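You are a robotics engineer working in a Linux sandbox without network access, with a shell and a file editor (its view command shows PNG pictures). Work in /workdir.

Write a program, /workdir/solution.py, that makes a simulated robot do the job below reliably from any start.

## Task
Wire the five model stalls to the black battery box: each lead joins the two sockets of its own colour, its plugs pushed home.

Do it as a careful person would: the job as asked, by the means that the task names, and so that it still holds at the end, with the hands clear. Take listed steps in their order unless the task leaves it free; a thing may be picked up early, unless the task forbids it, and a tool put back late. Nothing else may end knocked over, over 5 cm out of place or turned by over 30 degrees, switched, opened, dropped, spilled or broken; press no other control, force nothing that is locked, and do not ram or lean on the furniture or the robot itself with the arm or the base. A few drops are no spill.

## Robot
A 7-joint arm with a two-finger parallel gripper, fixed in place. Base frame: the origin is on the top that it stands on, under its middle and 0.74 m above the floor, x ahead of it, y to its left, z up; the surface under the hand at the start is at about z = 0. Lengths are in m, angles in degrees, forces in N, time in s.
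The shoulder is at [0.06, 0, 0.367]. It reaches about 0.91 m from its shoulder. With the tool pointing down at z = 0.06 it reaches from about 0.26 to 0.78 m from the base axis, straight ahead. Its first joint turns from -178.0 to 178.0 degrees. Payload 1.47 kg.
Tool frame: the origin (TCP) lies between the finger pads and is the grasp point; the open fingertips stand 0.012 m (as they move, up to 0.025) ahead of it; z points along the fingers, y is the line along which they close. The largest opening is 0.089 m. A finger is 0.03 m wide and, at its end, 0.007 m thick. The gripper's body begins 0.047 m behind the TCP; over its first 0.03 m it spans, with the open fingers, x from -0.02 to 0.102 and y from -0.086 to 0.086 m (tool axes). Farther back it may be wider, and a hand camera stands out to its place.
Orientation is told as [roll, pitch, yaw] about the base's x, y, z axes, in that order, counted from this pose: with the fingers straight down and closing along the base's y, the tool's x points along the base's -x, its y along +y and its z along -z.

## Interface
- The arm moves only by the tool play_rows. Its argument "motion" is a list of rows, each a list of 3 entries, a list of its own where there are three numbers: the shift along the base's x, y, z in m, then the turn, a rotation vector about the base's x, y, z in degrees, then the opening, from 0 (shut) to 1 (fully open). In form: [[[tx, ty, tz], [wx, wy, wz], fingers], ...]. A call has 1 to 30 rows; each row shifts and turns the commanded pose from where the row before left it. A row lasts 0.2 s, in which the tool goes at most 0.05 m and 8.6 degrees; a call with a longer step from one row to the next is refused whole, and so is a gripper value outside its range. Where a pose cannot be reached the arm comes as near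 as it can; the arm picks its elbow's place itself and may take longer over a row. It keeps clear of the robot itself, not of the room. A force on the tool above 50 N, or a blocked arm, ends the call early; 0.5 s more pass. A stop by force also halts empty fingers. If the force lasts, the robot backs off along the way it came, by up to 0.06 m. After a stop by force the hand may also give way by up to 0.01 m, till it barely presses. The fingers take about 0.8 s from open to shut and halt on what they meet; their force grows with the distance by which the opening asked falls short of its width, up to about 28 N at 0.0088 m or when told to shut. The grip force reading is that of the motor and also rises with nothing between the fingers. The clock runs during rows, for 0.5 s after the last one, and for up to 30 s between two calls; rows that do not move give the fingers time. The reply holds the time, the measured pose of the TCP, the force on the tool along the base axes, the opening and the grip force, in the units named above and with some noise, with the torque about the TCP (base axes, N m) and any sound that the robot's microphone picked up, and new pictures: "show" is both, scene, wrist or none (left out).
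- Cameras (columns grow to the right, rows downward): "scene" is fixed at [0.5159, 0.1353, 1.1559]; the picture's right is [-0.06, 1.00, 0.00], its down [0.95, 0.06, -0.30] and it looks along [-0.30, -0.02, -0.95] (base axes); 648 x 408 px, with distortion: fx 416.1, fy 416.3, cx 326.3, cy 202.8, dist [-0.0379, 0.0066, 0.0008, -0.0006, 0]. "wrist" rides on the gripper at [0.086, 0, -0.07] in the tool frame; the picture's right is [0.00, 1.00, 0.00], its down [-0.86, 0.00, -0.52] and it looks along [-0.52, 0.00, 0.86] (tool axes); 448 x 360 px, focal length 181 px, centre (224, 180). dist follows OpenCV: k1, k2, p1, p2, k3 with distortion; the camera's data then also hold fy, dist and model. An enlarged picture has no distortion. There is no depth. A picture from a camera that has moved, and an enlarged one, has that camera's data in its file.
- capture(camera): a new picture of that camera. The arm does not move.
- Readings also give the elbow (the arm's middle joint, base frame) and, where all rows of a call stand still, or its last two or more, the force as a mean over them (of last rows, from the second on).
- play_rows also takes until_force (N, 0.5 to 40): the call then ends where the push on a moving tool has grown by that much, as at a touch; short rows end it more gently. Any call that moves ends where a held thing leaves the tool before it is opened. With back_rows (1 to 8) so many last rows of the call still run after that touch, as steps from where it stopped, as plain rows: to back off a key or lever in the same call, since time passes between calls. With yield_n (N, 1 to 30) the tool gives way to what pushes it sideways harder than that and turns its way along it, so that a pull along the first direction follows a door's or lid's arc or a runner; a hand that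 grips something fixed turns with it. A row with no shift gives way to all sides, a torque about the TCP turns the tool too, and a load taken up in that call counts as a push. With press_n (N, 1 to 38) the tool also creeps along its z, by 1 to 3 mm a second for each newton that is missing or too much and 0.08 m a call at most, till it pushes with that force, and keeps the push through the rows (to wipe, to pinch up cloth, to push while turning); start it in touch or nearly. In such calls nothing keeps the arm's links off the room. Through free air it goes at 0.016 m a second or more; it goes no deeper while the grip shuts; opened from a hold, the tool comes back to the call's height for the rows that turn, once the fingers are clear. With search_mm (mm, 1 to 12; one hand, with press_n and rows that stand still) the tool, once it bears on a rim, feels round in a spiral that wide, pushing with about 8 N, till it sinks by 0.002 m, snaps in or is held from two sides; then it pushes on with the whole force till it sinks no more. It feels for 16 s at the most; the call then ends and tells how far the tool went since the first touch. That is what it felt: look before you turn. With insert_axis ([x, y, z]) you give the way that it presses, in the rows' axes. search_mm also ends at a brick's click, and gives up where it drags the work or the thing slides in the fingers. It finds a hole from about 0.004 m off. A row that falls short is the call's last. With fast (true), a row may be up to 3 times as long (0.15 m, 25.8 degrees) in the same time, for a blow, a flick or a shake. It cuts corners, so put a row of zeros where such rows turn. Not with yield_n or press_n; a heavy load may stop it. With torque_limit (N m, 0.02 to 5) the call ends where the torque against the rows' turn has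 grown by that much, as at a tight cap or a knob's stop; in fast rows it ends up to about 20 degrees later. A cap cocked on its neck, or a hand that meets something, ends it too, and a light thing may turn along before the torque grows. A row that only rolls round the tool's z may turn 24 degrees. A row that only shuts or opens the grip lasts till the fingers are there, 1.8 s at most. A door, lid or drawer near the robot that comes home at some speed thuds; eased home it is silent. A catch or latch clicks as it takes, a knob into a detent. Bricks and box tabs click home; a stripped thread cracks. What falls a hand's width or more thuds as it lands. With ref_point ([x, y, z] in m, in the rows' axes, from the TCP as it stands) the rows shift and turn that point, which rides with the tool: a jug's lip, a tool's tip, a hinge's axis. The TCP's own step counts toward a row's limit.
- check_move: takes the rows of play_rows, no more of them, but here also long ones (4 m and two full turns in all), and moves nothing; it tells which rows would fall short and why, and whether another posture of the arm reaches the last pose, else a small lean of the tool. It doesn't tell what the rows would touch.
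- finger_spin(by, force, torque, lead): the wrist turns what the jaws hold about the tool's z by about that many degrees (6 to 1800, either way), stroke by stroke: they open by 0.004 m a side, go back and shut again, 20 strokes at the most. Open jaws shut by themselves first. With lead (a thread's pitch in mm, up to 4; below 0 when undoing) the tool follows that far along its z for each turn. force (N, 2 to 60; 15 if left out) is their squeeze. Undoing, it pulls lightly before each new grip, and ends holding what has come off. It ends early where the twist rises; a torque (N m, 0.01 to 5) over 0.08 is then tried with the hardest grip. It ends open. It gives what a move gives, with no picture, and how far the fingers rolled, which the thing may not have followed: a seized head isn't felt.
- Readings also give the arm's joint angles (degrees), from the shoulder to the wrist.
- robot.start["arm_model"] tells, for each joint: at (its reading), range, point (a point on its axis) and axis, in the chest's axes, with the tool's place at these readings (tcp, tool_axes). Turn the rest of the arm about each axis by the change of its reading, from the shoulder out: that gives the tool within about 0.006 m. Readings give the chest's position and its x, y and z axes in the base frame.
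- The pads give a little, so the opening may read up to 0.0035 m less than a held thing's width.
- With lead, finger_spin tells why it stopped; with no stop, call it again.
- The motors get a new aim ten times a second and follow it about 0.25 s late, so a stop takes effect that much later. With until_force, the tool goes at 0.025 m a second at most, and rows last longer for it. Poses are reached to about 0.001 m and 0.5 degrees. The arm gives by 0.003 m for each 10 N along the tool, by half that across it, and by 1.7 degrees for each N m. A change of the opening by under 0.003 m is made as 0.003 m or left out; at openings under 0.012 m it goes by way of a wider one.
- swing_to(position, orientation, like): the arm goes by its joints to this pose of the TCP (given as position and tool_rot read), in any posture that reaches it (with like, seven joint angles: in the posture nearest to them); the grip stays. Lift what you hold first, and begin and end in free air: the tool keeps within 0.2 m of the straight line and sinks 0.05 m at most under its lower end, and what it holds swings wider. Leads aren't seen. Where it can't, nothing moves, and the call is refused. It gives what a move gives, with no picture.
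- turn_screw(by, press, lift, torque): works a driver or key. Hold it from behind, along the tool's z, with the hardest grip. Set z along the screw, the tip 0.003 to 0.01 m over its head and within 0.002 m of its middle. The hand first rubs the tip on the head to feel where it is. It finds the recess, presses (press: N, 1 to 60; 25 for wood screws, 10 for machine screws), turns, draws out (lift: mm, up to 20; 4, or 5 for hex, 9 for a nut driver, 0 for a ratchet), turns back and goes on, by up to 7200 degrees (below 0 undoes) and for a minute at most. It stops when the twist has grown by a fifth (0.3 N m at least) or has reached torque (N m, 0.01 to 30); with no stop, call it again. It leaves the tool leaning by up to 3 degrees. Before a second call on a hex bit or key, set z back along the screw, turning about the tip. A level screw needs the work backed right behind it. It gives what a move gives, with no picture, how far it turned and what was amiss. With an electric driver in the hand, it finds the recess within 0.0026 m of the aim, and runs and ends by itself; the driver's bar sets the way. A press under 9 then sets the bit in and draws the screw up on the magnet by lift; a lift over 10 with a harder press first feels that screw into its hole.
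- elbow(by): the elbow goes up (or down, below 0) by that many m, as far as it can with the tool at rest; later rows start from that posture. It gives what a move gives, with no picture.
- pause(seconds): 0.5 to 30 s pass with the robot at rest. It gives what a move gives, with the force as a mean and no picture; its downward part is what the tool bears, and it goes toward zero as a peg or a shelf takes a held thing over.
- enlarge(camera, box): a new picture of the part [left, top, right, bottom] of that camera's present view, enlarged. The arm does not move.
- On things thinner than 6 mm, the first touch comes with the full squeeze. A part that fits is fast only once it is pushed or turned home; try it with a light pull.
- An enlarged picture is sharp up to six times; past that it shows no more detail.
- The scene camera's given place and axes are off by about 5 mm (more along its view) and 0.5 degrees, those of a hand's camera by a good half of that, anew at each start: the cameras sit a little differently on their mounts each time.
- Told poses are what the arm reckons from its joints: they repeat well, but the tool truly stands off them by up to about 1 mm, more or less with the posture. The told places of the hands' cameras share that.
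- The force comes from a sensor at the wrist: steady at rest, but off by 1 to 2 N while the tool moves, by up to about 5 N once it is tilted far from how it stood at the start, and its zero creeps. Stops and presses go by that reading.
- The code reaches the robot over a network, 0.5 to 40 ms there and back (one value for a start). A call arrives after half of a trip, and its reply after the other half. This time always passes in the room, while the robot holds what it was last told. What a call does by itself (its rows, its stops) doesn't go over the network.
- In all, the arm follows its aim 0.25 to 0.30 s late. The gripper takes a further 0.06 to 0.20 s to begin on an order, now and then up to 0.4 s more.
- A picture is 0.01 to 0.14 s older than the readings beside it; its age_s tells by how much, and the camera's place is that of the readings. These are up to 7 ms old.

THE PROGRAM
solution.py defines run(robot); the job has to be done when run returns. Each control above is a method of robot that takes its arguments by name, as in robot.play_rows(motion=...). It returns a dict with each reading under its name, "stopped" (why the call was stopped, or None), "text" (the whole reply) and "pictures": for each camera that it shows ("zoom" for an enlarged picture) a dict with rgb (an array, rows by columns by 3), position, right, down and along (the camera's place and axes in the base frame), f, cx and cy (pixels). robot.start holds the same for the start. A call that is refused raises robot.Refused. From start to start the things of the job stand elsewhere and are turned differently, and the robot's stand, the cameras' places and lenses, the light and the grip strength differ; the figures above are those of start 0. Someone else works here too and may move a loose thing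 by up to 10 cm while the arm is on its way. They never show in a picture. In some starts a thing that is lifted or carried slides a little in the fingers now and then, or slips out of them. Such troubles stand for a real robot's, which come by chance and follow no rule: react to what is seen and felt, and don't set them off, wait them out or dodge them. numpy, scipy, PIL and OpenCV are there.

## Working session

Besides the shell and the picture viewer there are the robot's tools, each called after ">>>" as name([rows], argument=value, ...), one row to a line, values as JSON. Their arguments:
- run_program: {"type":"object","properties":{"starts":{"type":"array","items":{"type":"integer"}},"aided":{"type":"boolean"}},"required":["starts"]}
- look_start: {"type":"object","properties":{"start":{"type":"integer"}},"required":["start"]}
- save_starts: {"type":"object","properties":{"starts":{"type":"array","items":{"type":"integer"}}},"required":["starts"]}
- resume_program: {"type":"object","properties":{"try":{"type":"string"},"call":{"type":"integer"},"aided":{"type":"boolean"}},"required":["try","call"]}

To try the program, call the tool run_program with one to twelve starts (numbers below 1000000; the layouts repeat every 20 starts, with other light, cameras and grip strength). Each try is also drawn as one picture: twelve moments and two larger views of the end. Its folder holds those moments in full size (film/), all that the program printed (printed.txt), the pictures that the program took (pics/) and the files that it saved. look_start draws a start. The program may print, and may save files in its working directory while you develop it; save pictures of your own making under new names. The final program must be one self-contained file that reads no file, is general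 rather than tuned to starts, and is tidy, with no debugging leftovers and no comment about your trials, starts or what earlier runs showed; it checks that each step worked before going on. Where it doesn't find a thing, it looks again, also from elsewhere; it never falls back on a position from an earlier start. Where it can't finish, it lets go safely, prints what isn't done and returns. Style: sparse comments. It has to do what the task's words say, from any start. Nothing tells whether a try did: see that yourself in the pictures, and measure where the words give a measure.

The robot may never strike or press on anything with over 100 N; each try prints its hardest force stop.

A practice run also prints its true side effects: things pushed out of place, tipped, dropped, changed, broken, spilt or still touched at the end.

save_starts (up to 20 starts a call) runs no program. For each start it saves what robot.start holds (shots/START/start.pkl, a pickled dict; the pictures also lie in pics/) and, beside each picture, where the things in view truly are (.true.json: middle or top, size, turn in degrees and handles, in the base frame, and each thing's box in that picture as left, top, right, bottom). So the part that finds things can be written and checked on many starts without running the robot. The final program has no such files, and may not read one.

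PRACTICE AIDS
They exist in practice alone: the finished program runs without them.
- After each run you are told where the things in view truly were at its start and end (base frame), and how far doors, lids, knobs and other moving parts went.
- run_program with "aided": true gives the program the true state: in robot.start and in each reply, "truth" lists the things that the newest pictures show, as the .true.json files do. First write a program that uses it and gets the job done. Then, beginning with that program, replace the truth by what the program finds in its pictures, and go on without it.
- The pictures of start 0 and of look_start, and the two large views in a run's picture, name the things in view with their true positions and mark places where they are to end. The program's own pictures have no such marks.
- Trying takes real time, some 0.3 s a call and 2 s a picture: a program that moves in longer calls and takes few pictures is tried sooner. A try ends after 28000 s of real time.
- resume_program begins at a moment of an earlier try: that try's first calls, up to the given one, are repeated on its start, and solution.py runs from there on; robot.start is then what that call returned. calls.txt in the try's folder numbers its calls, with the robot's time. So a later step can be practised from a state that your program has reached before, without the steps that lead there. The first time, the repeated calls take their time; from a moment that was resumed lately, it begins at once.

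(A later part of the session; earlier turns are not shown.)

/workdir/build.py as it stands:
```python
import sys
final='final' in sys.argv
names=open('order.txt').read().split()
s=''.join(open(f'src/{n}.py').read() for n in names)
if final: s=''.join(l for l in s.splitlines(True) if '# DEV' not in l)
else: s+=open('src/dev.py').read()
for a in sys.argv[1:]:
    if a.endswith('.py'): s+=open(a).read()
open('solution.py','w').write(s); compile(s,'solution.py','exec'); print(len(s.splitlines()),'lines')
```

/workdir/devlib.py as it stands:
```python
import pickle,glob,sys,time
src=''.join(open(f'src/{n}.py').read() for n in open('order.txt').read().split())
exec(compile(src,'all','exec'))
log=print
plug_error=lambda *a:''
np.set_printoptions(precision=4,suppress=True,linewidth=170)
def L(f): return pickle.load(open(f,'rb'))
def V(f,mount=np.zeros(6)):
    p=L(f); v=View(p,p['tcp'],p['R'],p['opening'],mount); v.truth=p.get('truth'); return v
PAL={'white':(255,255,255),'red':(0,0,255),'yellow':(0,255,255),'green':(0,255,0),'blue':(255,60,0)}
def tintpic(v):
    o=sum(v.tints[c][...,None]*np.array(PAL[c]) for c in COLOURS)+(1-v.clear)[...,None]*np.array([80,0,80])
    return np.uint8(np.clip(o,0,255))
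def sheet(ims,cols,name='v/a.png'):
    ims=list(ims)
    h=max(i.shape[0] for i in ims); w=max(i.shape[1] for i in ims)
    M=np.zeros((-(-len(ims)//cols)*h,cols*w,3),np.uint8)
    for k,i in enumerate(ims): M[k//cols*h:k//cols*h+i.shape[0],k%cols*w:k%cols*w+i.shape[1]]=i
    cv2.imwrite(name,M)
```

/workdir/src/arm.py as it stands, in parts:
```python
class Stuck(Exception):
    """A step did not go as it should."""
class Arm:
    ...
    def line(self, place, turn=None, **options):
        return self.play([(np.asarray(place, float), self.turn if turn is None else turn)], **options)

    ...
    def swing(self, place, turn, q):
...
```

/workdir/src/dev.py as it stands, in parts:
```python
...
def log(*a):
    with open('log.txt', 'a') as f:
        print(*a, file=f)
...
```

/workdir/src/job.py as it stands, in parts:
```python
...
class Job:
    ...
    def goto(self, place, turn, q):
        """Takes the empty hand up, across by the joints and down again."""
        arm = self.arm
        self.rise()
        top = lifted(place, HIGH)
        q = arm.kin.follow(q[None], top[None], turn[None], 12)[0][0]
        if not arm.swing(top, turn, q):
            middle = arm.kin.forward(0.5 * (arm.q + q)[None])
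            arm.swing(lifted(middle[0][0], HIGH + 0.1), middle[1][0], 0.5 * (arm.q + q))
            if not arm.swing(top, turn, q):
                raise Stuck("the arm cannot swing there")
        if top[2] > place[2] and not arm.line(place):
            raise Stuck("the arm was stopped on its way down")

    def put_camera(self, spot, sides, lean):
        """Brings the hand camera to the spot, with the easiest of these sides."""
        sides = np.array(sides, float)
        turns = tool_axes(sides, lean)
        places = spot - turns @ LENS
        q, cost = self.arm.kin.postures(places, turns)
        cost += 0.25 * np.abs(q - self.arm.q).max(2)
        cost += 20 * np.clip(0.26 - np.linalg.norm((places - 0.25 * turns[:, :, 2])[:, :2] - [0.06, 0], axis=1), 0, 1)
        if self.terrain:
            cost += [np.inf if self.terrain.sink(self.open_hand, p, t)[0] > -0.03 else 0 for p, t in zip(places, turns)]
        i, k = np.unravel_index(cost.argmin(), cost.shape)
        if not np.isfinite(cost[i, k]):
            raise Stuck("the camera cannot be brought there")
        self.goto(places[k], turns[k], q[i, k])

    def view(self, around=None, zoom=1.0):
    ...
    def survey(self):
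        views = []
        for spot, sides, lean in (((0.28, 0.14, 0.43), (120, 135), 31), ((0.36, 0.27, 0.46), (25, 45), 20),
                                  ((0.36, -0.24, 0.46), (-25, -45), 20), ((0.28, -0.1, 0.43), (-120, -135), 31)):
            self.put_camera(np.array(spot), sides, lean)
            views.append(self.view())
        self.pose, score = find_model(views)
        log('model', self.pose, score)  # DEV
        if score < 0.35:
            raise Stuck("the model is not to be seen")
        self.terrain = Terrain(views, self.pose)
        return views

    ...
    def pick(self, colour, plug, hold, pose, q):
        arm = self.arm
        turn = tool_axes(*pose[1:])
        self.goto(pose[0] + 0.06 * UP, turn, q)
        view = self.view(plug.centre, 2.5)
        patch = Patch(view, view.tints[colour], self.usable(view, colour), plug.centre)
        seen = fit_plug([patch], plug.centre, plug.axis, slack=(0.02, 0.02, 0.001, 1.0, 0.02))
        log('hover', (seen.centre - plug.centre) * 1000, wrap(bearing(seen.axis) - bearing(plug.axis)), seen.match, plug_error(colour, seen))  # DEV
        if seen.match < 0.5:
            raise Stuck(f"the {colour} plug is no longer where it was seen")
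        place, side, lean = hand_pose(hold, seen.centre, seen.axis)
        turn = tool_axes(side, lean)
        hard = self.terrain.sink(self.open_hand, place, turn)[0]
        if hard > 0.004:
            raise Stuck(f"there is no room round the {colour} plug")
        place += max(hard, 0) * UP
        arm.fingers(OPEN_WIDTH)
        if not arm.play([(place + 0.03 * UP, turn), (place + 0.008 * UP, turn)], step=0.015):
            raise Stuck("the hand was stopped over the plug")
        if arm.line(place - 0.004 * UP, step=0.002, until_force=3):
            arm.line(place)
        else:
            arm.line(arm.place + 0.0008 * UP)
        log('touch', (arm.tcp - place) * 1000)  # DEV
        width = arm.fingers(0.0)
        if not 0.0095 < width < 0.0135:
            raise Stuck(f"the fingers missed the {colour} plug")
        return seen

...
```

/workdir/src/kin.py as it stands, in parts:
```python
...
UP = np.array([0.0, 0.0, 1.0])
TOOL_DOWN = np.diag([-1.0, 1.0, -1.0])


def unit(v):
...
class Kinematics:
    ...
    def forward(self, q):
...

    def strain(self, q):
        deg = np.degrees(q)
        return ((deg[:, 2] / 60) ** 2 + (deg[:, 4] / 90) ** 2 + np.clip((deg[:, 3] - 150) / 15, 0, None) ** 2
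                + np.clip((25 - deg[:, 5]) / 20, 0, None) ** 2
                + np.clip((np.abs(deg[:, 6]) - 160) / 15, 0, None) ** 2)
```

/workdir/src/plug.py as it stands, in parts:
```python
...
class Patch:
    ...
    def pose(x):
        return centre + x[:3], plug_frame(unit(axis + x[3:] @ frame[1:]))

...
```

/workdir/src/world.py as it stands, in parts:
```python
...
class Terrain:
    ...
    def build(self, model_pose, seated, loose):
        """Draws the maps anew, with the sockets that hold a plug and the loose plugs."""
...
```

```bash
cd /workdir && python3 - <<'EOF'
s=open('src/kin.py').read()
a=s.index('    def strain')
s=s[:a]+'''    def strain(self, q):
        deg = np.degrees(q)
        joints = self.forward(q)[2][:, 2:, :2]
        to_pole = np.linalg.norm(joints - POLE, axis=2).min(1)
        return ((deg[:, 2] / 60) ** 2 + (deg[:, 4] / 90) ** 2 + np.clip((deg[:, 3] - 150) / 15, 0, None) ** 2
                + np.clip((25 - deg[:, 5]) / 20, 0, None) ** 2 + np.clip((np.abs(deg[:, 6]) - 160) / 15, 0, None) ** 2
                + np.clip((0.17 - to_pole) / 0.02, 0, None) ** 2)
'''
s=s.replace("TOOL_DOWN = np.diag([-1.0, 1.0, -1.0])\n","TOOL_DOWN = np.diag([-1.0, 1.0, -1.0])\nPOLE = np.array([-0.10, 0.168])\n")
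open('src/kin.py','w').write(s)
s=open('src/job.py').read()
s=s.replace('''((0.36, 0.27, 0.46), (25, 45), 20),
                                  ((0.36, -0.24, 0.46), (-25, -45), 20), ((0.28, -0.1, 0.43), (-120, -135), 31)):''','''((0.42, 0.27, 0.46), (75, 90), 20),
                                  ((0.42, -0.26, 0.46), (-75, -90), 20), ((0.28, -0.1, 0.43), (-120, -135), 31)):''')
s=s.replace('''        i, k = np.unravel_index(cost.argmin(), cost.shape)
        if not np.isfinite(cost[i, k]):
            raise Stuck("the camera cannot be brought there")
        self.goto(places[k], turns[k], q[i, k])
''','''        for k in np.argsort(cost.min(0))[:4]:
            if np.isfinite(cost[:, k].min()) and self.goto(places[k], turns[k], q[cost[:, k].argmin(), k]):
                return
        raise Stuck("the camera cannot be brought there")
''')
s=s.replace('''            if not arm.swing(top, turn, q):
                raise Stuck("the arm cannot swing there")
        if top[2] > place[2] and not arm.line(place):
            raise Stuck("the arm was stopped on its way down")
''','''            if not arm.swing(top, turn, q):
                return False
        return top[2] == place[2] or arm.line(place)
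''')
s=s.replace('''        self.goto(pose[0] + 0.06 * UP, turn, q)
''','''        if not self.goto(pose[0] + 0.06 * UP, turn, q):
            raise Stuck(f"the hand cannot be brought over the {colour} plug")
''')
open('src/job.py','w').write(s)
EOF
python3 build.py
```

```text
1090 lines
```

>>> run_program(starts=[0], aided=true)

```text
start 0: the program ran to its end; ended at 681 s after 553 calls; force stops 1, the hardest at 59 N; side effects: none; picture: runs/010_start0/film.png
truly, at the start (base frame, m): red lead middle [0.331, 0.265, 0.016]; red plug middle [0.209, 0.286, 0.02], turned -90.0 degrees; red plug middle [0.209, 0.244, 0.02], turned -90.0 degrees; yellow lead middle [0.334, -0.32, 0.016]; yellow plug middle [0.217, -0.283, 0.02], turned -98.0 degrees; yellow plug middle [0.211, -0.324, 0.02], turned -98.0 degrees; green lead middle [0.323, -0.403, 0.016]; green plug middle [0.205, -0.366, 0.02], turned -98.0 degrees; green plug middle [0.2, -0.408, 0.02], turned -98.0 degrees; blue lead middle [0.331, 0.345, 0.016]; blue plug middle [0.209, 0.366, 0.02], turned -90.0 degrees; blue plug middle [0.209, 0.324, 0.02], turned -90.0 degrees; white lead middle [0.331, 0.185, 0.016]; white plug middle [0.209, 0.206, 0.02], turned -90.0 degrees; white plug middle [0.209, 0.164, 0.02], turned -90.0 degrees; wide lead board middle [0.305, 0.265, 0.007], turned -90.0 degrees
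truly, at the end (base frame, m): red lead middle [0.286, -0.029, 0.073]; red plug middle [0.204, -0.05, 0.056], turned 76.0 degrees; red plug middle [0.284, 0.078, 0.043], turned -165.0 degrees; yellow lead middle [0.284, -0.083, 0.078]; yellow plug middle [0.204, -0.102, 0.058], turned 96.0 degrees; yellow plug middle [0.284, 0.014, 0.042], turned 25.0 degrees; green lead middle [0.356, -0.153, 0.054]; green plug middle [0.284, -0.05, 0.042], turned -5.0 degrees; green plug middle [0.278, -0.306, 0.02], turned -48.0 degrees; blue lead middle [0.331, 0.345, 0.016]; blue plug middle [0.209, 0.366, 0.02], turned -90.0 degrees; blue plug middle [0.209, 0.322, 0.02], turned -89.0 degrees; white lead middle [0.331, 0.187, 0.016]; white plug middle [0.209, 0.206, 0.02], turned -90.0 degrees; white plug middle [0.209, 0.162, 0.02], turned -88.0 degrees; model stall street middle [0.274, -0.05, 0.04], turned -90.0 degrees
there is no way for the arm
there is no way for the arm
there is no way for the arm
there is no way for the arm
there is no way for the arm
there is no way for the arm
there is no way for the arm
there is no way for the arm
there is no way for the arm
there is no way for the arm
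seated [1, 2, 7, 8, 9]
```

```bash
cd /workdir
grep -v '  # [0-9p]' runs/010_start0/log.txt | grep -v '^grasp' | cut -c1-260 | awk 'NR<45'; grep -n '50 N' runs/010_start0/log.txt | cut -c1-250
```

```text
model [ 0.274 -0.048  0.   ] 0.69350046
calibrate 43 [-0.0001 -0.0013 -0.0012  0.0001 -0.0036  0.0043  0.2739 -0.0502 -0.0004] [0.2982 0.7476 1.0701]
sockets {'white': (3, 5), 'red': (2, 9), 'yellow': (1, 8), 'green': (4, 7), 'blue': (0, 6)}
plugs white [(array([0.2078, 0.206 , 0.0178]), -180, 3, 0.93, 'err[-0.2 -0.  -2.2]mm 3deg'), (array([0.2078, 0.1637, 0.0177]), 180, 3, 0.91, 'err[-0.2 -0.3 -2.3]mm 3deg')]
plugs red [(array([0.2074, 0.2444, 0.0167]), -180, 2, 0.95, 'err[-0.6  0.4 -3.3]mm 2deg'), (array([0.2074, 0.2867, 0.0167]), 180, 2, 0.95, 'err[-0.6  0.7 -3.3]mm 2deg'), (array([0.3284, 0.0942, 0.0291]), 86, -13, 0.82, 'err[ 120.4 -149.8    9.1]mm 94deg')]
plugs yellow []
plugs green []
plugs blue [(array([0.2076, 0.3252, 0.0169]), 180, 1, 0.93, 'err[-0.4  1.2 -3.1]mm 1deg'), (array([0.2076, 0.3674, 0.0168]), 180, 0, 0.93, 'err[-0.4  1.4 -3.2]mm 1deg')]
plugs yellow [(array([ 0.2115, -0.3245,  0.0208]), 173, 10, 0.95, 'err[ 1.5 -0.6  0.8]mm 10deg'), (array([ 0.2164, -0.2826,  0.0191]), 173, 9, 0.93, 'err[ 0.4  0.3 -0.9]mm 9deg'), (array([ 0.4191, -0.5253,  0.0309]), -31, -26, 0.61, 'err[ 209.1 -201.5   10.9]m
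plugs green [(array([ 0.2048, -0.3662,  0.0189]), 173, -1, 0.95, 'err[ 0.8 -0.3 -1.1]mm 1deg'), (array([ 0.1988, -0.4081,  0.0175]), 173, 0, 0.94, 'err[-0.3 -0.3 -2.5]mm 1deg'), (array([ 0.4271, -0.5541,  0.0229]), 27, -31, 0.56, 'err[ 228.1 -146.3    2.9]mm 1
===== white 31.2
plugs white [(array([0.2082, 0.164 , 0.0181]), 180, 0, 0.92, 'err[ 0.2 -0.  -1.9]mm 0deg'), (array([0.2083, 0.2062, 0.0183]), 179, 1, 0.91, 'err[ 0.3  0.2 -1.7]mm 2deg')]
carries 3 [(-80, inf, inf, 0.0, -349), (-75, inf, inf, 0.0, -345), (-70, inf, inf, 0.0, -340)]
carries 3 [(-80, inf, inf, 0.0, -349), (-75, inf, inf, 0.0, -345), (-70, inf, inf, 0.0, -340)]
carries 3 [(390, 4.59, 4.9, 0.0, 116), (395, 4.73, 4.96, 0.0, 121), (400, 4.86, 5.0, 0.0, 126)]
carries 3 [(-80, inf, inf, 0.0, -349), (-75, inf, inf, 0.0, -345), (-70, inf, inf, 0.0, -340)]
carries 3 [(-80, inf, inf, 0.0, -349), (-75, inf, inf, 0.0, -345), (-70, inf, inf, 0.0, -340)]
carries 3 [(320, 20.07, 38.31, 0.02, 46), (315, 20.1, 38.52, 0.01, 42), (325, 20.7, 39.39, 0.04, 51)]
carries 3 [(-80, inf, inf, 0.0, -349), (-75, inf, inf, 0.0, -345), (-70, inf, inf, 0.0, -340)]
carries 3 [(-80, inf, inf, 0.0, -349), (-75, inf, inf, 0.0, -345), (-70, inf, inf, 0.0, -340)]
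carries 3 [(440, 25.65, 44.56, 0.0, 170), (435, 26.39, 46.31, 0.0, 164), (430, 27.11, 48.03, 0.0, 159)]
plan True 30.0 [ 52.  47. -26. 125.  39.  80. 171.]
hover [ 0.0476 -0.0778  0.0815] 0.06706416321139841 0.9674753546714783 err[ 0.3 -0.1 -1.9]mm 0deg
touch [-0.1715 -0.1523  1.2791]
  held gripped [-8.3  0.3 27. ] 30 world [0.208 0.164 0.02 ] pic 13
carries 3 [(390, 4.59, 4.91, 0.0, 116), (395, 4.73, 4.97, 0.0, 121), (400, 4.86, 5.0, 0.0, 126)]
  # check row 8, 9, 10, 11, 12, 13, 14 (row 8: the arm would meet the robot's body; short by 0.016 m and 24.0 degrees; another posture of the arm reaches the last pose)
  # check row 7, 8, 9, 10, 11, 12, 13, 14 (row 7: the arm would meet the robot's body; short by 0.002 m and 3.0 degrees; another posture of the arm reaches the last pose)
  # check row 7, 8, 9, 10, 11, 12, 13, 14 (row 7: the arm would meet the robot's body; short by 0.004 m and 7.0 degrees; another posture of the arm reaches the last pose)
  # check row 9, 10, 11, 12, 13, 14 (row 9: the arm would meet the robot's body; short by 0.02 m and 19.0 degrees; another posture of the arm reaches the last pose)
  # check row 9, 10, 11, 12, 13, 14 (row 9: the arm would meet the robot's body; short by 0.018 m and 17.0 degrees; another posture of the arm reaches the last pose)
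  # check row 8, 9, 10, 11, 12, 13, 14 (row 8: the arm would meet the robot's body; short by 0.003 m and 3.0 degrees; another posture of the arm reaches the last pose)
  # check row 8, 9, 10, 11, 12, 13, 14 (row 8: the arm would meet the robot's body; short by 0.004 m and 4.0 degrees; another posture of the arm reaches the last pose)
  # check row 8, 9, 10, 11, 12, 13, 14 (row 8: the arm would meet the robot's body; short by 0.006 m and 6.0 degrees; another posture of the arm reaches the last pose)
STUCK there is no way for the arm
===== white 59.2
plugs white [(array([0.209 , 0.1636, 0.0196]), 180, -2, 0.93, 'err[ 1.  -0.4 -0.4]mm 2deg'), (array([0.2089, 0.206 , 0.0198]), 180, 0, 0.93, 'err[ 0.9 -0.  -0.2]mm 1deg')]
carries 3 [(-80, inf, inf, 0.0, -349), (-75, inf, inf, 0.0, -345), (-70, inf, inf, 0.0, -340)]
carries 3 [(-80, inf, inf, 0.0, -349), (-75, inf, inf, 0.0, -345), (-70, inf, inf, 0.0, -340)]
carries 3 [(320, 20.83, 39.85, 0.0, 47), (315, 21.62, 41.56, 0.0, 42), (325, 21.86, 41.76, 0.0, 51)]
carries 3 [(-80, inf, inf, 0.0, -349), (-75, inf, inf, 0.0, -345), (-70, inf, inf, 0.0, -340)]
carries 3 [(-80, inf, inf, 0.0, -349), (-75, inf, inf, 0.0, -345), (-70, inf, inf, 0.0, -340)]
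carries 3 [(440, 21.47, 36.19, 0.0, 170), (435, 21.8, 37.13, 0.0, 164), (430, 22.32, 38.44, 0.0, 159)]
carries 3 [(-80, inf, inf, 0.0, -349), (-75, inf, inf, 0.0, -345), (-70, inf, inf, 0.0, -340)]
```

View /workdir/runs/010_start0/film.png

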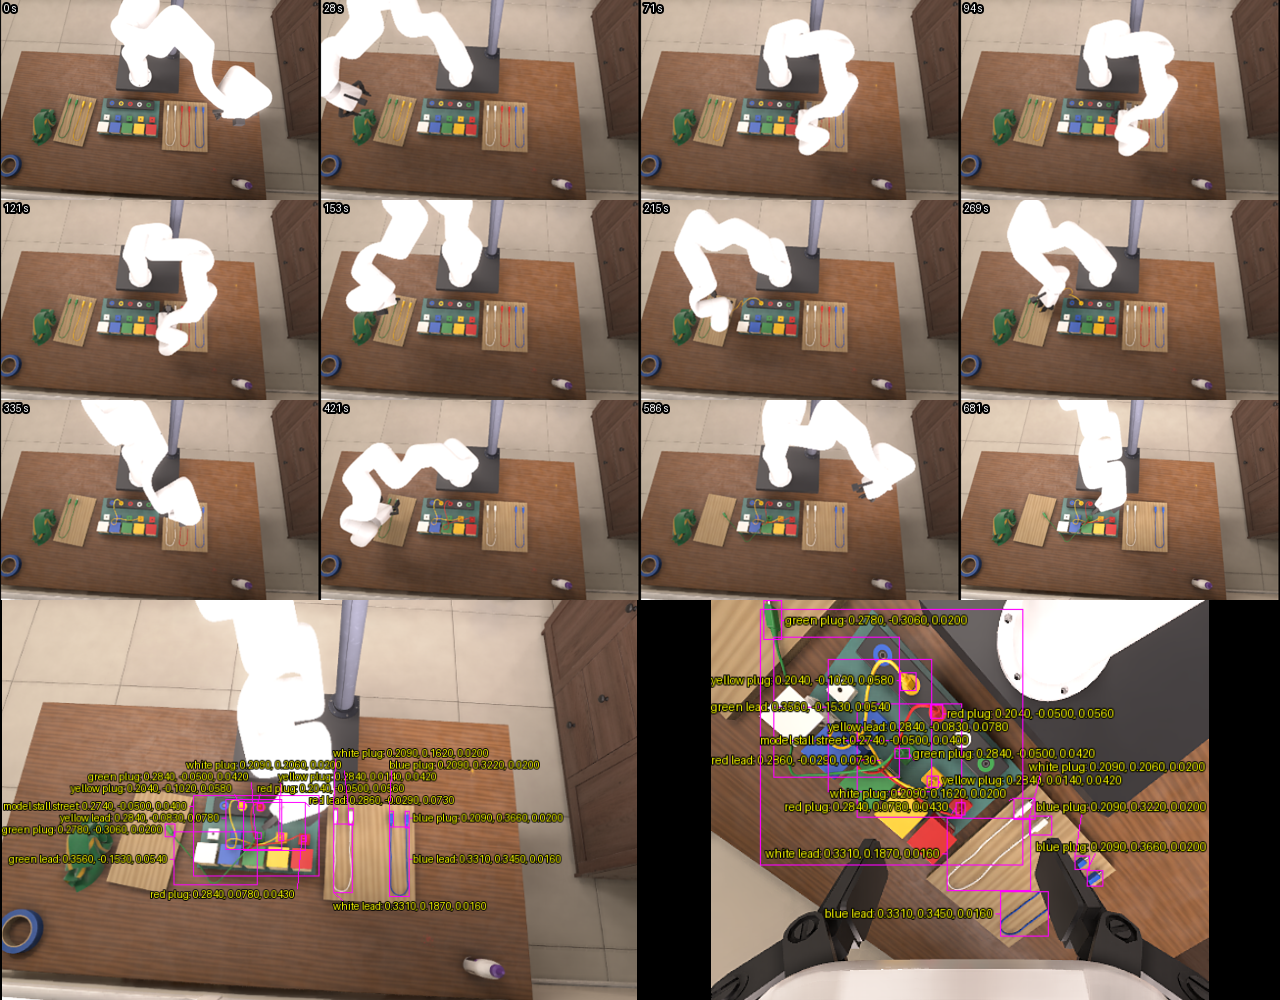

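```bash
cd /workdir && ls -l --time-style=full-iso runs/010_start0/{solution.py,v000.pkl,log.txt,film.png} | cut -c30-; grep -v '  # [0-9pc]' runs/010_start0/log.txt | grep -v '^grasp' | grep -v 'inf, inf' | awk '/===== yellow/{f=1} /===== blue/{f=0} f' | cut -c1-200 | awk 'NR<100'; grep -n 'passed its' runs/010_start0/log.txt | cut -c1-250
```

```text
568 1970-01-01 00:00:00.000000000 +0000 runs/010_start0/film.png
840 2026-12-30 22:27:23.069123929 +0000 runs/010_start0/log.txt
633 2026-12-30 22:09:43.973979356 +0000 runs/010_start0/solution.py
941 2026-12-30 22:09:47.193094225 +0000 runs/010_start0/v000.pkl
===== yellow 149.3
plugs yellow [(array([ 0.2103, -0.3245,  0.0193]), 172, 0, 0.95, 'err[ 0.3 -0.6 -0.7]mm 0deg'), (array([ 0.2161, -0.283 ,  0.0195]), 172, 1, 0.95, 'err[ 0.1 -0.1 -0.5]mm 1deg')]
carries 1 [(335, 12.75, 21.61, 0.0, 248), (330, 12.77, 21.85, 0.0, 242), (325, 12.83, 22.17, 0.0, 237)]
carries 1 [(5, 4.39, 6.1, 0.0, -81), (10, 4.39, 6.27, 0.0, -76), (15, 4.4, 6.45, 0.0, -71)]
carries 1 [(335, 12.77, 21.65, 0.0, 248), (330, 12.79, 21.89, 0.0, 242), (325, 12.85, 22.22, 0.0, 237)]
carries 1 [(320, 11.51, 19.7, 0.02, 232), (325, 11.52, 19.49, 0.04, 237), (315, 11.64, 20.16, 0.01, 227)]
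carries 1 [(35, 4.53, 7.24, 0.04, -52), (40, 4.58, 7.52, 0.02, -47), (45, 4.65, 7.8, 0.01, -42)]
carries 1 [(320, 11.53, 19.74, 0.02, 232), (325, 11.54, 19.53, 0.04, 237), (315, 11.66, 20.2, 0.01, 227)]
carries 1 [(310, 10.23, 17.53, 0.0, 222), (305, 10.4, 18.06, 0.0, 216), (300, 10.68, 18.78, 0.0, 211)]
carries 1 [(50, 4.8, 8.15, 0.04, -38), (55, 4.9, 8.53, 0.0, -33), (60, 5.02, 8.88, 0.0, -28)]
carries 1 [(310, 10.24, 17.56, 0.0, 222), (305, 10.42, 18.1, 0.0, 216), (300, 10.69, 18.82, 0.0, 211)]
plan True 30.0 [ -78.   64.   43.  104.  -56.  102. -172.]
hover [-0.3189  0.271   0.1336] -0.0032048667022763766 0.9753820896148682 err[-0.3  0.2 -0.4]mm 1deg
touch [-0.0018 -0.0347  1.1539]
  held gripped [-8.5  0.  26.7] 29 world [ 0.216  -0.2829  0.02  ] pic 33
carries 1 [(5, 4.39, 6.11, 0.0, -81), (10, 4.39, 6.28, 0.0, -76), (15, 4.4, 6.46, 0.0, -71)]
track [0, 1, 2] 3 [ 0.4456 -0.2894  1.6544]
  held over [-8.4 -0.4 26.7] 32 world [ 0.202 -0.101  0.115] pic 35
contact [-0.147   0.8329 -0.7176]
pressed [  2.653    1.0329 -12.2176] snap stopped in row 10: the force on the tool passed its limit at 59 N (the readings are from after the stop); the commanded pose is now the measured one
  held pressed [-11.2   0.3  25.1] 34 world [ 0.204 -0.102  0.057] pic 36
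===== yellow 193.1
plugs yellow [(array([ 0.1754, -0.3508,  0.0197]), -91, 2, 0.95, 'err[-0.6 -0.8 -0.3]mm 178deg')]
plan False 50.0 [ -82.   24.   16.  156. -149.   44.  171.]
hover [0.0356 0.2553 0.1368] 0.00899042552219953 0.9730553030967712 err[-0.6 -0.6 -0.1]mm 178deg
touch [ 0.051  -0.2276  1.1005]
  held gripped [-3.  -0.3 28.8] -132 world [ 0.176 -0.35   0.02 ] pic 40
shifts [(array([ 0.205, -0.321,  0.02 ]), -60, 2.64), (array([ 0.265, -0.351,  0.02 ]), -60, 2.72), (array([ 0.205, -0.321,  0.02 ]), -80, 2.74)]
===== yellow 221.8
plugs yellow [(array([ 0.2043, -0.3247,  0.0219]), -72, -1, 0.95, 'err[-0.4 -0.6  0.9]mm 179deg')]
plan False 90.0 [-83.  23.  12. 149. -26.  10.  26.]
hover [ 0.2471 -0.26    0.0045] -0.23390563280565857 0.9502063393592834 err[-0.2 -0.9  0.9]mm 179deg
touch [-0.2068 -0.5045 -0.703 ]
  held gripped [ 0.5  0.1 19.3] 91 world [ 0.2042 -0.326   0.021 ] pic 44
shifts [(array([ 0.264, -0.355,  0.02 ]), -60, 1.28), (array([ 0.264, -0.355,  0.02 ]), -80, 1.33), (array([ 0.204, -0.325,  0.02 ]), -80, 1.33)]
===== yellow 252.4
plugs yellow [(array([ 0.2475, -0.3231,  0.0207]), -46, -4, 0.94, 'err[ 0.2 -0.8 -0.3]mm 174deg')]
carries 8 [(-240, 13.65, 21.67, 0.0, -302), (-235, 13.66, 21.94, 0.0, -298), (-245, 13.67, 21.46, 0.0, -307)]
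carries 8 [(-240, 13.65, 21.67, 0.0, -302), (-235, 13.66, 21.94, 0.0, -298), (-245, 13.67, 21.46, 0.0, -307)]
carries 8 [(95, 16.21, 30.47, 0.07, 34), (100, 18.18, 34.3, 0.06, 38), (-95, 19.01, 37.01, 0.13, -145)]
carries 8 [(-250, 14.08, 22.02, 0.0, -312), (-245, 14.15, 22.41, 0.0, -307), (-240, 14.25, 22.85, 0.0, -302)]
plan True 40.0 [ -44.   26.  -20.  158.  158.   52. -171.]
hover [ 0.3721 -0.6711  0.1171] -0.664455064755316 0.966198742389679 err[ 0.5 -1.5 -0.2]mm 174deg
touch [-0.1017 -0.748  -0.7848]
  held gripped [-5.3  0.4 26.7] -135 world [ 0.2463 -0.3233  0.021 ] pic 48
carries 8 [(-245, 14.14, 22.41, 0.0, -307), (-240, 14.24, 22.85, 0.0, -302), (-235, 14.38, 23.37, 0.0, -298)]
track [2, 3, 5, 6, 7, 8, 9] 7 [-1.2695 -0.0295 -6.128 ]
  held over [-3.8 -0.3 28.9] 38 world [0.285 0.014 0.101] pic 50
contact [ 1.0124 -0.7215 -0.8099]
pressed [ -0.1876   1.1785 -14.1099] snap stopped in row 10: it sank and bears again, or is held from two sides; the commanded pose is now the measured one
  held pressed [-3.4  0.3 27. ] 50 world [0.284 0.014 0.041] pic 51
===== red 296.1
plugs red [(array([0.2079, 0.2436, 0.0158]), -180, -2, 0.95, 'err[-0.1 -0.4 -4.2]mm 2deg'), (array([0.208 , 0.286 , 0.0157]), 180, 0, 0.94, 'err[-0.  -0.  -4.3]mm 0deg')]
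plan False 70.0 [  48.   20.    4.  152.   34.   24. -161.]
hover [1.9829 0.3697 0.069 ] 0.257174730641168 0.9557717442512512 err[ 1.9 -0.  -4.1]mm 2deg
touch [ 0.0528 -0.0069  1.9519]
  held gripped [ 2.4  0.1 25.5] 72 world [0.208 0.244 0.02 ] pic 55
shifts [(array([0.21 , 0.244, 0.02 ]), 20, 0.62), (array([0.21 , 0.244, 0.02 ]), 0, 0.72), (array([0.12 , 0.274, 0.006]), 20, 0.72)]
===== red 331.0
plugs red [(array([0.2047, 0.2874, 0.0208]), 174, 1, 0.94, 'err[-0.3 -0.7  0.8]mm 1deg'), (array([0.2048, 0.2429, 0.0209]), -175, 2, 0.93, 'err[-0.2 -0.   0.9]mm 2deg'), (array([0.3302, 0.091 , 0.0263
carries 9 [(-255, 1.78, 2.13, 0.0, -186), (-260, 1.8, 2.03, 0.01, -191), (-250, 1.81, 2.3, 0.0, -180)]
carries 9 [(-255, 1.78, 2.13, 0.0, -186), (-260, 1.8, 2.03, 0.01, -191), (-250, 1.81, 2.3, 0.0, -180)]
carries 9 [(85, 6.92, 7.1, 0.07, 151), (-110, 25.31, 46.08, 2.06, -37), (-105, 27.02, 50.16, 1.7, -32)]
carries 9 [(-250, 1.78, 2.23, 0.0, -180), (-255, 1.78, 2.13, 0.0, -186), (-260, 1.8, 2.02, 0.01, -191)]
carries 9 [(-250, 1.78, 2.23, 0.0, -180), (-255, 1.78, 2.13, 0.0, -186), (-260, 1.8, 2.02, 0.01, -191)]
carries 9 [(-100, 26.97, 48.72, 2.34, -28), (-105, 27.8, 50.4, 2.36, -32), (-95, 29.7, 54.12, 2.34, -23)]
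carries 9 [(-260, 1.76, 1.96, 0.0, -191), (-255, 1.78, 2.11, 0.0, -186), (-265, 1.79, 1.86, 0.01, -197)]
carries 9 [(-260, 1.76, 1.96, 0.0, -191), (-255, 1.78, 2.11, 0.0, -186), (-265, 1.79, 1.86, 0.01, -197)]
plan True 30.0 [  30.   48.    5.  116.   24.   75. -168.]
hover [1.0359 0.0264 0.0833] 0.11351368381741622 0.9849027991294861 err[0.8 0.  1. ]mm 2deg
touch [-0.3634  0.1578  0.0359]
  held gripped [-8.3 -0.1 27.5] 28 world [0.205  0.2429 0.02  ] pic 59
carries 9 [(-255, 1.78, 2.12, 0.0, -186), (-260, 1.79, 2.02, 0.01, -191), (-250, 1.8, 2.29, 0.0, -180)]
track [2, 3, 4, 6, 9] 5 [ 0.5267  0.371  -0.2858]
  held over [-7.9  0.5 28. ] 32 world [0.285 0.077 0.1  ] pic 61
contact [0.2265 0.5337 0.0824]
pressed [ -1.0735   3.5337 -13.1176] snap stopped in row 10: it sank and bears again, or is held from two sides; the commanded pose is now the measured one
  held pressed [-7.8 -0.1 25.8] 42 world [0.284  0.0791 0.042 ] pic 62
===== red 367.1
plugs red [(array([0.2115, 0.2801, 0.0206]), 132, -2, 0.93, 'err[-1.1 -1.8  0.6]mm 17deg')]
carries 2 [(75, 5.52, 9.96, 0.08, -159), (70, 5.52, 9.14, 0.44, -165), (80, 5.52, 9.94, 0.13, -154)]
carries 2 [(70, 5.46, 9.01, 0.44, -165), (75, 5.46, 9.85, 0.08, -159), (80, 5.47, 9.84, 0.13, -154)]
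plan True 40.0 [  23.   29.   10.  146.   74.   45. -172.]
hover [0.3385 0.3024 0.0684] 0.26950204309198966 0.9642617106437683 err[-0.8 -1.5  0.7]mm 17deg
touch [-0.4034  0.2106 -0.3048]
  held gripped [-5.   0.2 28.8] 42 world [0.2122 0.2806 0.02  ] pic 66
track [2, 3, 5, 6, 7] 5 [-0.6361 -0.2381  1.9187]
  held over [-4.2  0.  28.8] 40 world [ 0.202 -0.05   0.114] pic 68
contact [ 0.0832 -0.1387 -0.5099]
pressed [  1.8832   2.1613 -13.9099] snap stopped in row 10: it sank and bears again, or is held from two sides; the commanded pose is now the measured one
  held pressed [-4.5  0.4 28. ] 49 world [ 0.204 -0.05   0.055] pic 69
===== green 403.4
plugs green [(array([ 0.1991, -0.4078,  0.0201]), 172, 0, 0.94, 'err[0.  0.1 0.1]mm 0deg'), (array([ 0.205 , -0.3667,  0.0204]), 171, 0, 0.94, 'err[0.  0.1 0.4]mm 1deg')]
carries 7 [(265, 8.51, 13.6, 0.87, 188), (260, 9.16, 14.5, 1.14, 183), (255, 9.78, 15.55, 1.29, 178)]
carries 7 [(265, 8.54, 13.66, 0.87, 188), (260, 9.2, 14.57, 1.14, 183), (255, 9.82, 15.63, 1.29, 178)]
carries 7 [(260, 9.2, 14.08, 1.39, 183), (255, 10.01, 15.43, 1.58, 178), (250, 10.96, 16.98, 1.82, 172)]
carries 7 [(260, 9.23, 14.13, 1.39, 183), (255, 10.03, 15.48, 1.58, 178), (250, 11.0, 17.05, 1.82, 172)]
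carries 7 [(265, 7.88, 11.29, 1.4, 188), (260, 8.96, 12.85, 1.75, 183), (255, 9.88, 14.56, 1.89, 178)]
carries 7 [(265, 7.9, 11.32, 1.4, 188), (260, 8.97, 12.88, 1.75, 183), (255, 9.9, 14.59, 1.89, 178)]
302:  # 171 play_ {'press_n': 32} 188.7 [0.2269, -0.0998, 0.072] [-105   60   74  151  -69   85   31] 0.012 [2.1, 0.8, -8.9] snap stopped in row 10: the force on the tool passed its limit at 59 N (the readings are from a
303:pressed [  2.653    1.0329 -12.2176] snap stopped in row 10: the force on the tool passed its limit at 59 N (the readings are from after the stop); the commanded pose is now the measured one
```

```bash
cd /workdir && grep -v '  # [0-9pc]' runs/010_start0/log.txt | grep -v '^grasp' | grep -v 'inf, inf' | grep -v '^carries' | awk '/===== green/{f=1} /===== blue/{f=0} f' | cut -c1-170 | awk 'NR<24'; awk '/===== red 331/{f=1} /===== red 367/{f=0} f' runs/010_start0/log.txt | grep '  # [0-9]' | cut -c1-130; python3 -c "
from devlib import *
sheet([L(f'runs/010_start0/v{k:03d}.pkl')['rgb'][...,::-1] for k in (33,34,35,36,37,59,60,61,62,63,66,68)],4)"
```

```text
===== green 403.4
plugs green [(array([ 0.1991, -0.4078,  0.0201]), 172, 0, 0.94, 'err[0.  0.1 0.1]mm 0deg'), (array([ 0.205 , -0.3667,  0.0204]), 171, 0, 0.94, 'err[0.  0.1 0.4]mm 1deg')]
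plan True 30.0 [-46.  56.  -2.  95. -31.  83. 161.]
hover [ 0.091  -0.1751  0.0694] 0.2789412783137948 0.9783841371536255 err[ 0.1 -0.1  0.5]mm 0deg
touch [-0.1988  0.0825 -0.0135]
  held gripped [-8.1  0.1 26.7] 30 world [ 0.205  -0.3668  0.02  ] pic 73
track [3, 4, 6, 7] 4 [ 0.2417  0.043  -2.3729]
  held over [-7.9 -0.1 26.4] 35 world [ 0.284  -0.0501  0.101 ] pic 75
contact [ 0.8582  1.4572 -0.2176]
pressed [  0.9582  -2.1428 -13.4176] snap stopped in row 10: it sank and bears again, or is held from two sides; the commanded pose is now the measured one
  held pressed [-7.6 -0.1 26.4] 39 world [ 0.284 -0.05   0.041] pic 76
===== green 446.1
plugs green [(array([ 0.2497, -0.2269,  0.0129]), -124, -5, 0.95, 'err[ 0.1  0.8 -0.5]mm 29deg')]
plan False 110.0 [-77.  23.  15. 149.  39.  26.  24.]
hover [0.2615 0.7443 0.3266] -2.2361004585545743 0.9376620650291443 err[ 0.3  1.6 -0.2]mm 29deg
touch [-0.239   0.4371  1.2498]
  held gripped [ 2.5  0.7 25. ] 85 world [ 0.2476 -0.2278  0.0155] pic 80
shifts [(array([ 0.25 , -0.316,  0.02 ]), -40, 1.13), (array([ 0.28 , -0.316,  0.02 ]), -40, 1.2), (array([ 0.31 , -0.316,  0.02 ]), -20, 1.25)]
===== green 476.3
plugs green [(array([ 0.247 , -0.309 ,  0.0187]), -139, 0, 0.93, 'err[-0.3  0.7 -1.3]mm 0deg')]
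plan False 70.0 [-50.  24.  -4. 144. -62.  21. 146.]
hover [0.9696 0.9157 0.038 ] -0.05290022548462048 0.967824399471283 err[ 0.7  1.6 -1.3]mm 0deg
touch [-0.0587 -0.1786  1.8154]
  # 265 swing  332.8 [0.2705, 0.2814, 0.2691] [  51   -8   -2  134    9   68 -151] 0.0199 [-0.1, -0.3, -0.8]  
  # 266 play_  334.8 [0.2922, 0.1997, 0.269] [  41  -16   -5  141    5   69 -160] 0.0887 [-0.1, 0.0, -0.7]  
  # 268 play_  337.2 [0.249, 0.3623, 0.2692] [  50    1    7  124   11   67 -143] 0.0887 [0.0, -0.3, -0.8]  
  # 270 swing  340.9 [0.2246, 0.2446, 0.2503] [  30   17    4  121   25   99 -160] 0.0887 [0.3, -0.6, -1.8]  
  # 271 play_  342.4 [0.2248, 0.2445, 0.0995] [  29   38    6  120   24   81 -166] 0.0887 [0.1, -0.3, -1.9]  
  # 273 play_  344.0 [0.2244, 0.245, 0.0995] [  29   38    6  120   24   81 -166] 0.026 [0.3, -0.4, -1.9]  
  # 274 play_  345.4 [0.2252, 0.2446, 0.0478] [  30   46    5  116   24   76 -168] 0.026 [0.2, -0.4, -1.8]  
  # 275 play_ {'until_force': 3} 347.4 [0.2254, 0.2447, 0.0391] [  30   48    5  116   24   75 -168] 0.026 [0.5, -0.5, -1.4]  stop
  # 276 play_  348.2 [0.2253, 0.2447, 0.0403] [  30   48    5  116   24   75 -168] 0.026 [0.3, -0.4, -1.9]  
  # 277 play_  349.3 [0.2253, 0.2447, 0.0403] [  30   48    5  116   24   76 -168] 0.012 [0.3, -0.4, -1.8]  
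  # 280 play_  355.5 [0.2792, 0.097, 0.1203] [-29 -13  75 165 -23  36 -40] 0.012 [-0.9, -0.4, -0.1]  
  # 283 play_  356.9 [0.2794, 0.0974, 0.0759] [-72 -19 119 163 -21  25 -39] 0.012 [-0.9, -0.2, -0.1]  
  # 284 play_ {'until_force': 3} 358.5 [0.2793, 0.0976, 0.0703] [-74 -20 122 163 -19  23 -40] 0.012 [-3.3, 1.5, 0.3]  stopped in r
  # 285 play_ {'press_n': 32} 363.1 [0.278, 0.1006, 0.0571] [-75 -30 131 158 -14  29 -36] 0.012 [-1.5, -0.7, 1.6] snap stopped in 
  # 287 play_  364.3 [0.278, 0.1005, 0.0571] [-75 -30 131 158 -14  29 -36] 0.0199 [-1.3, -0.7, 0.0]  
  # 288 play_  365.5 [0.2779, 0.1004, 0.0873] [-66 -23 121 159 -19  35 -34] 0.0199 [-1.1, -0.5, 0.2]  
  # 289 play_  367.1 [0.2777, 0.1004, 0.25] [-71  36 128 153 -48  93 -18] 0.0199 [-1.0, -0.5, 0.0]  
```

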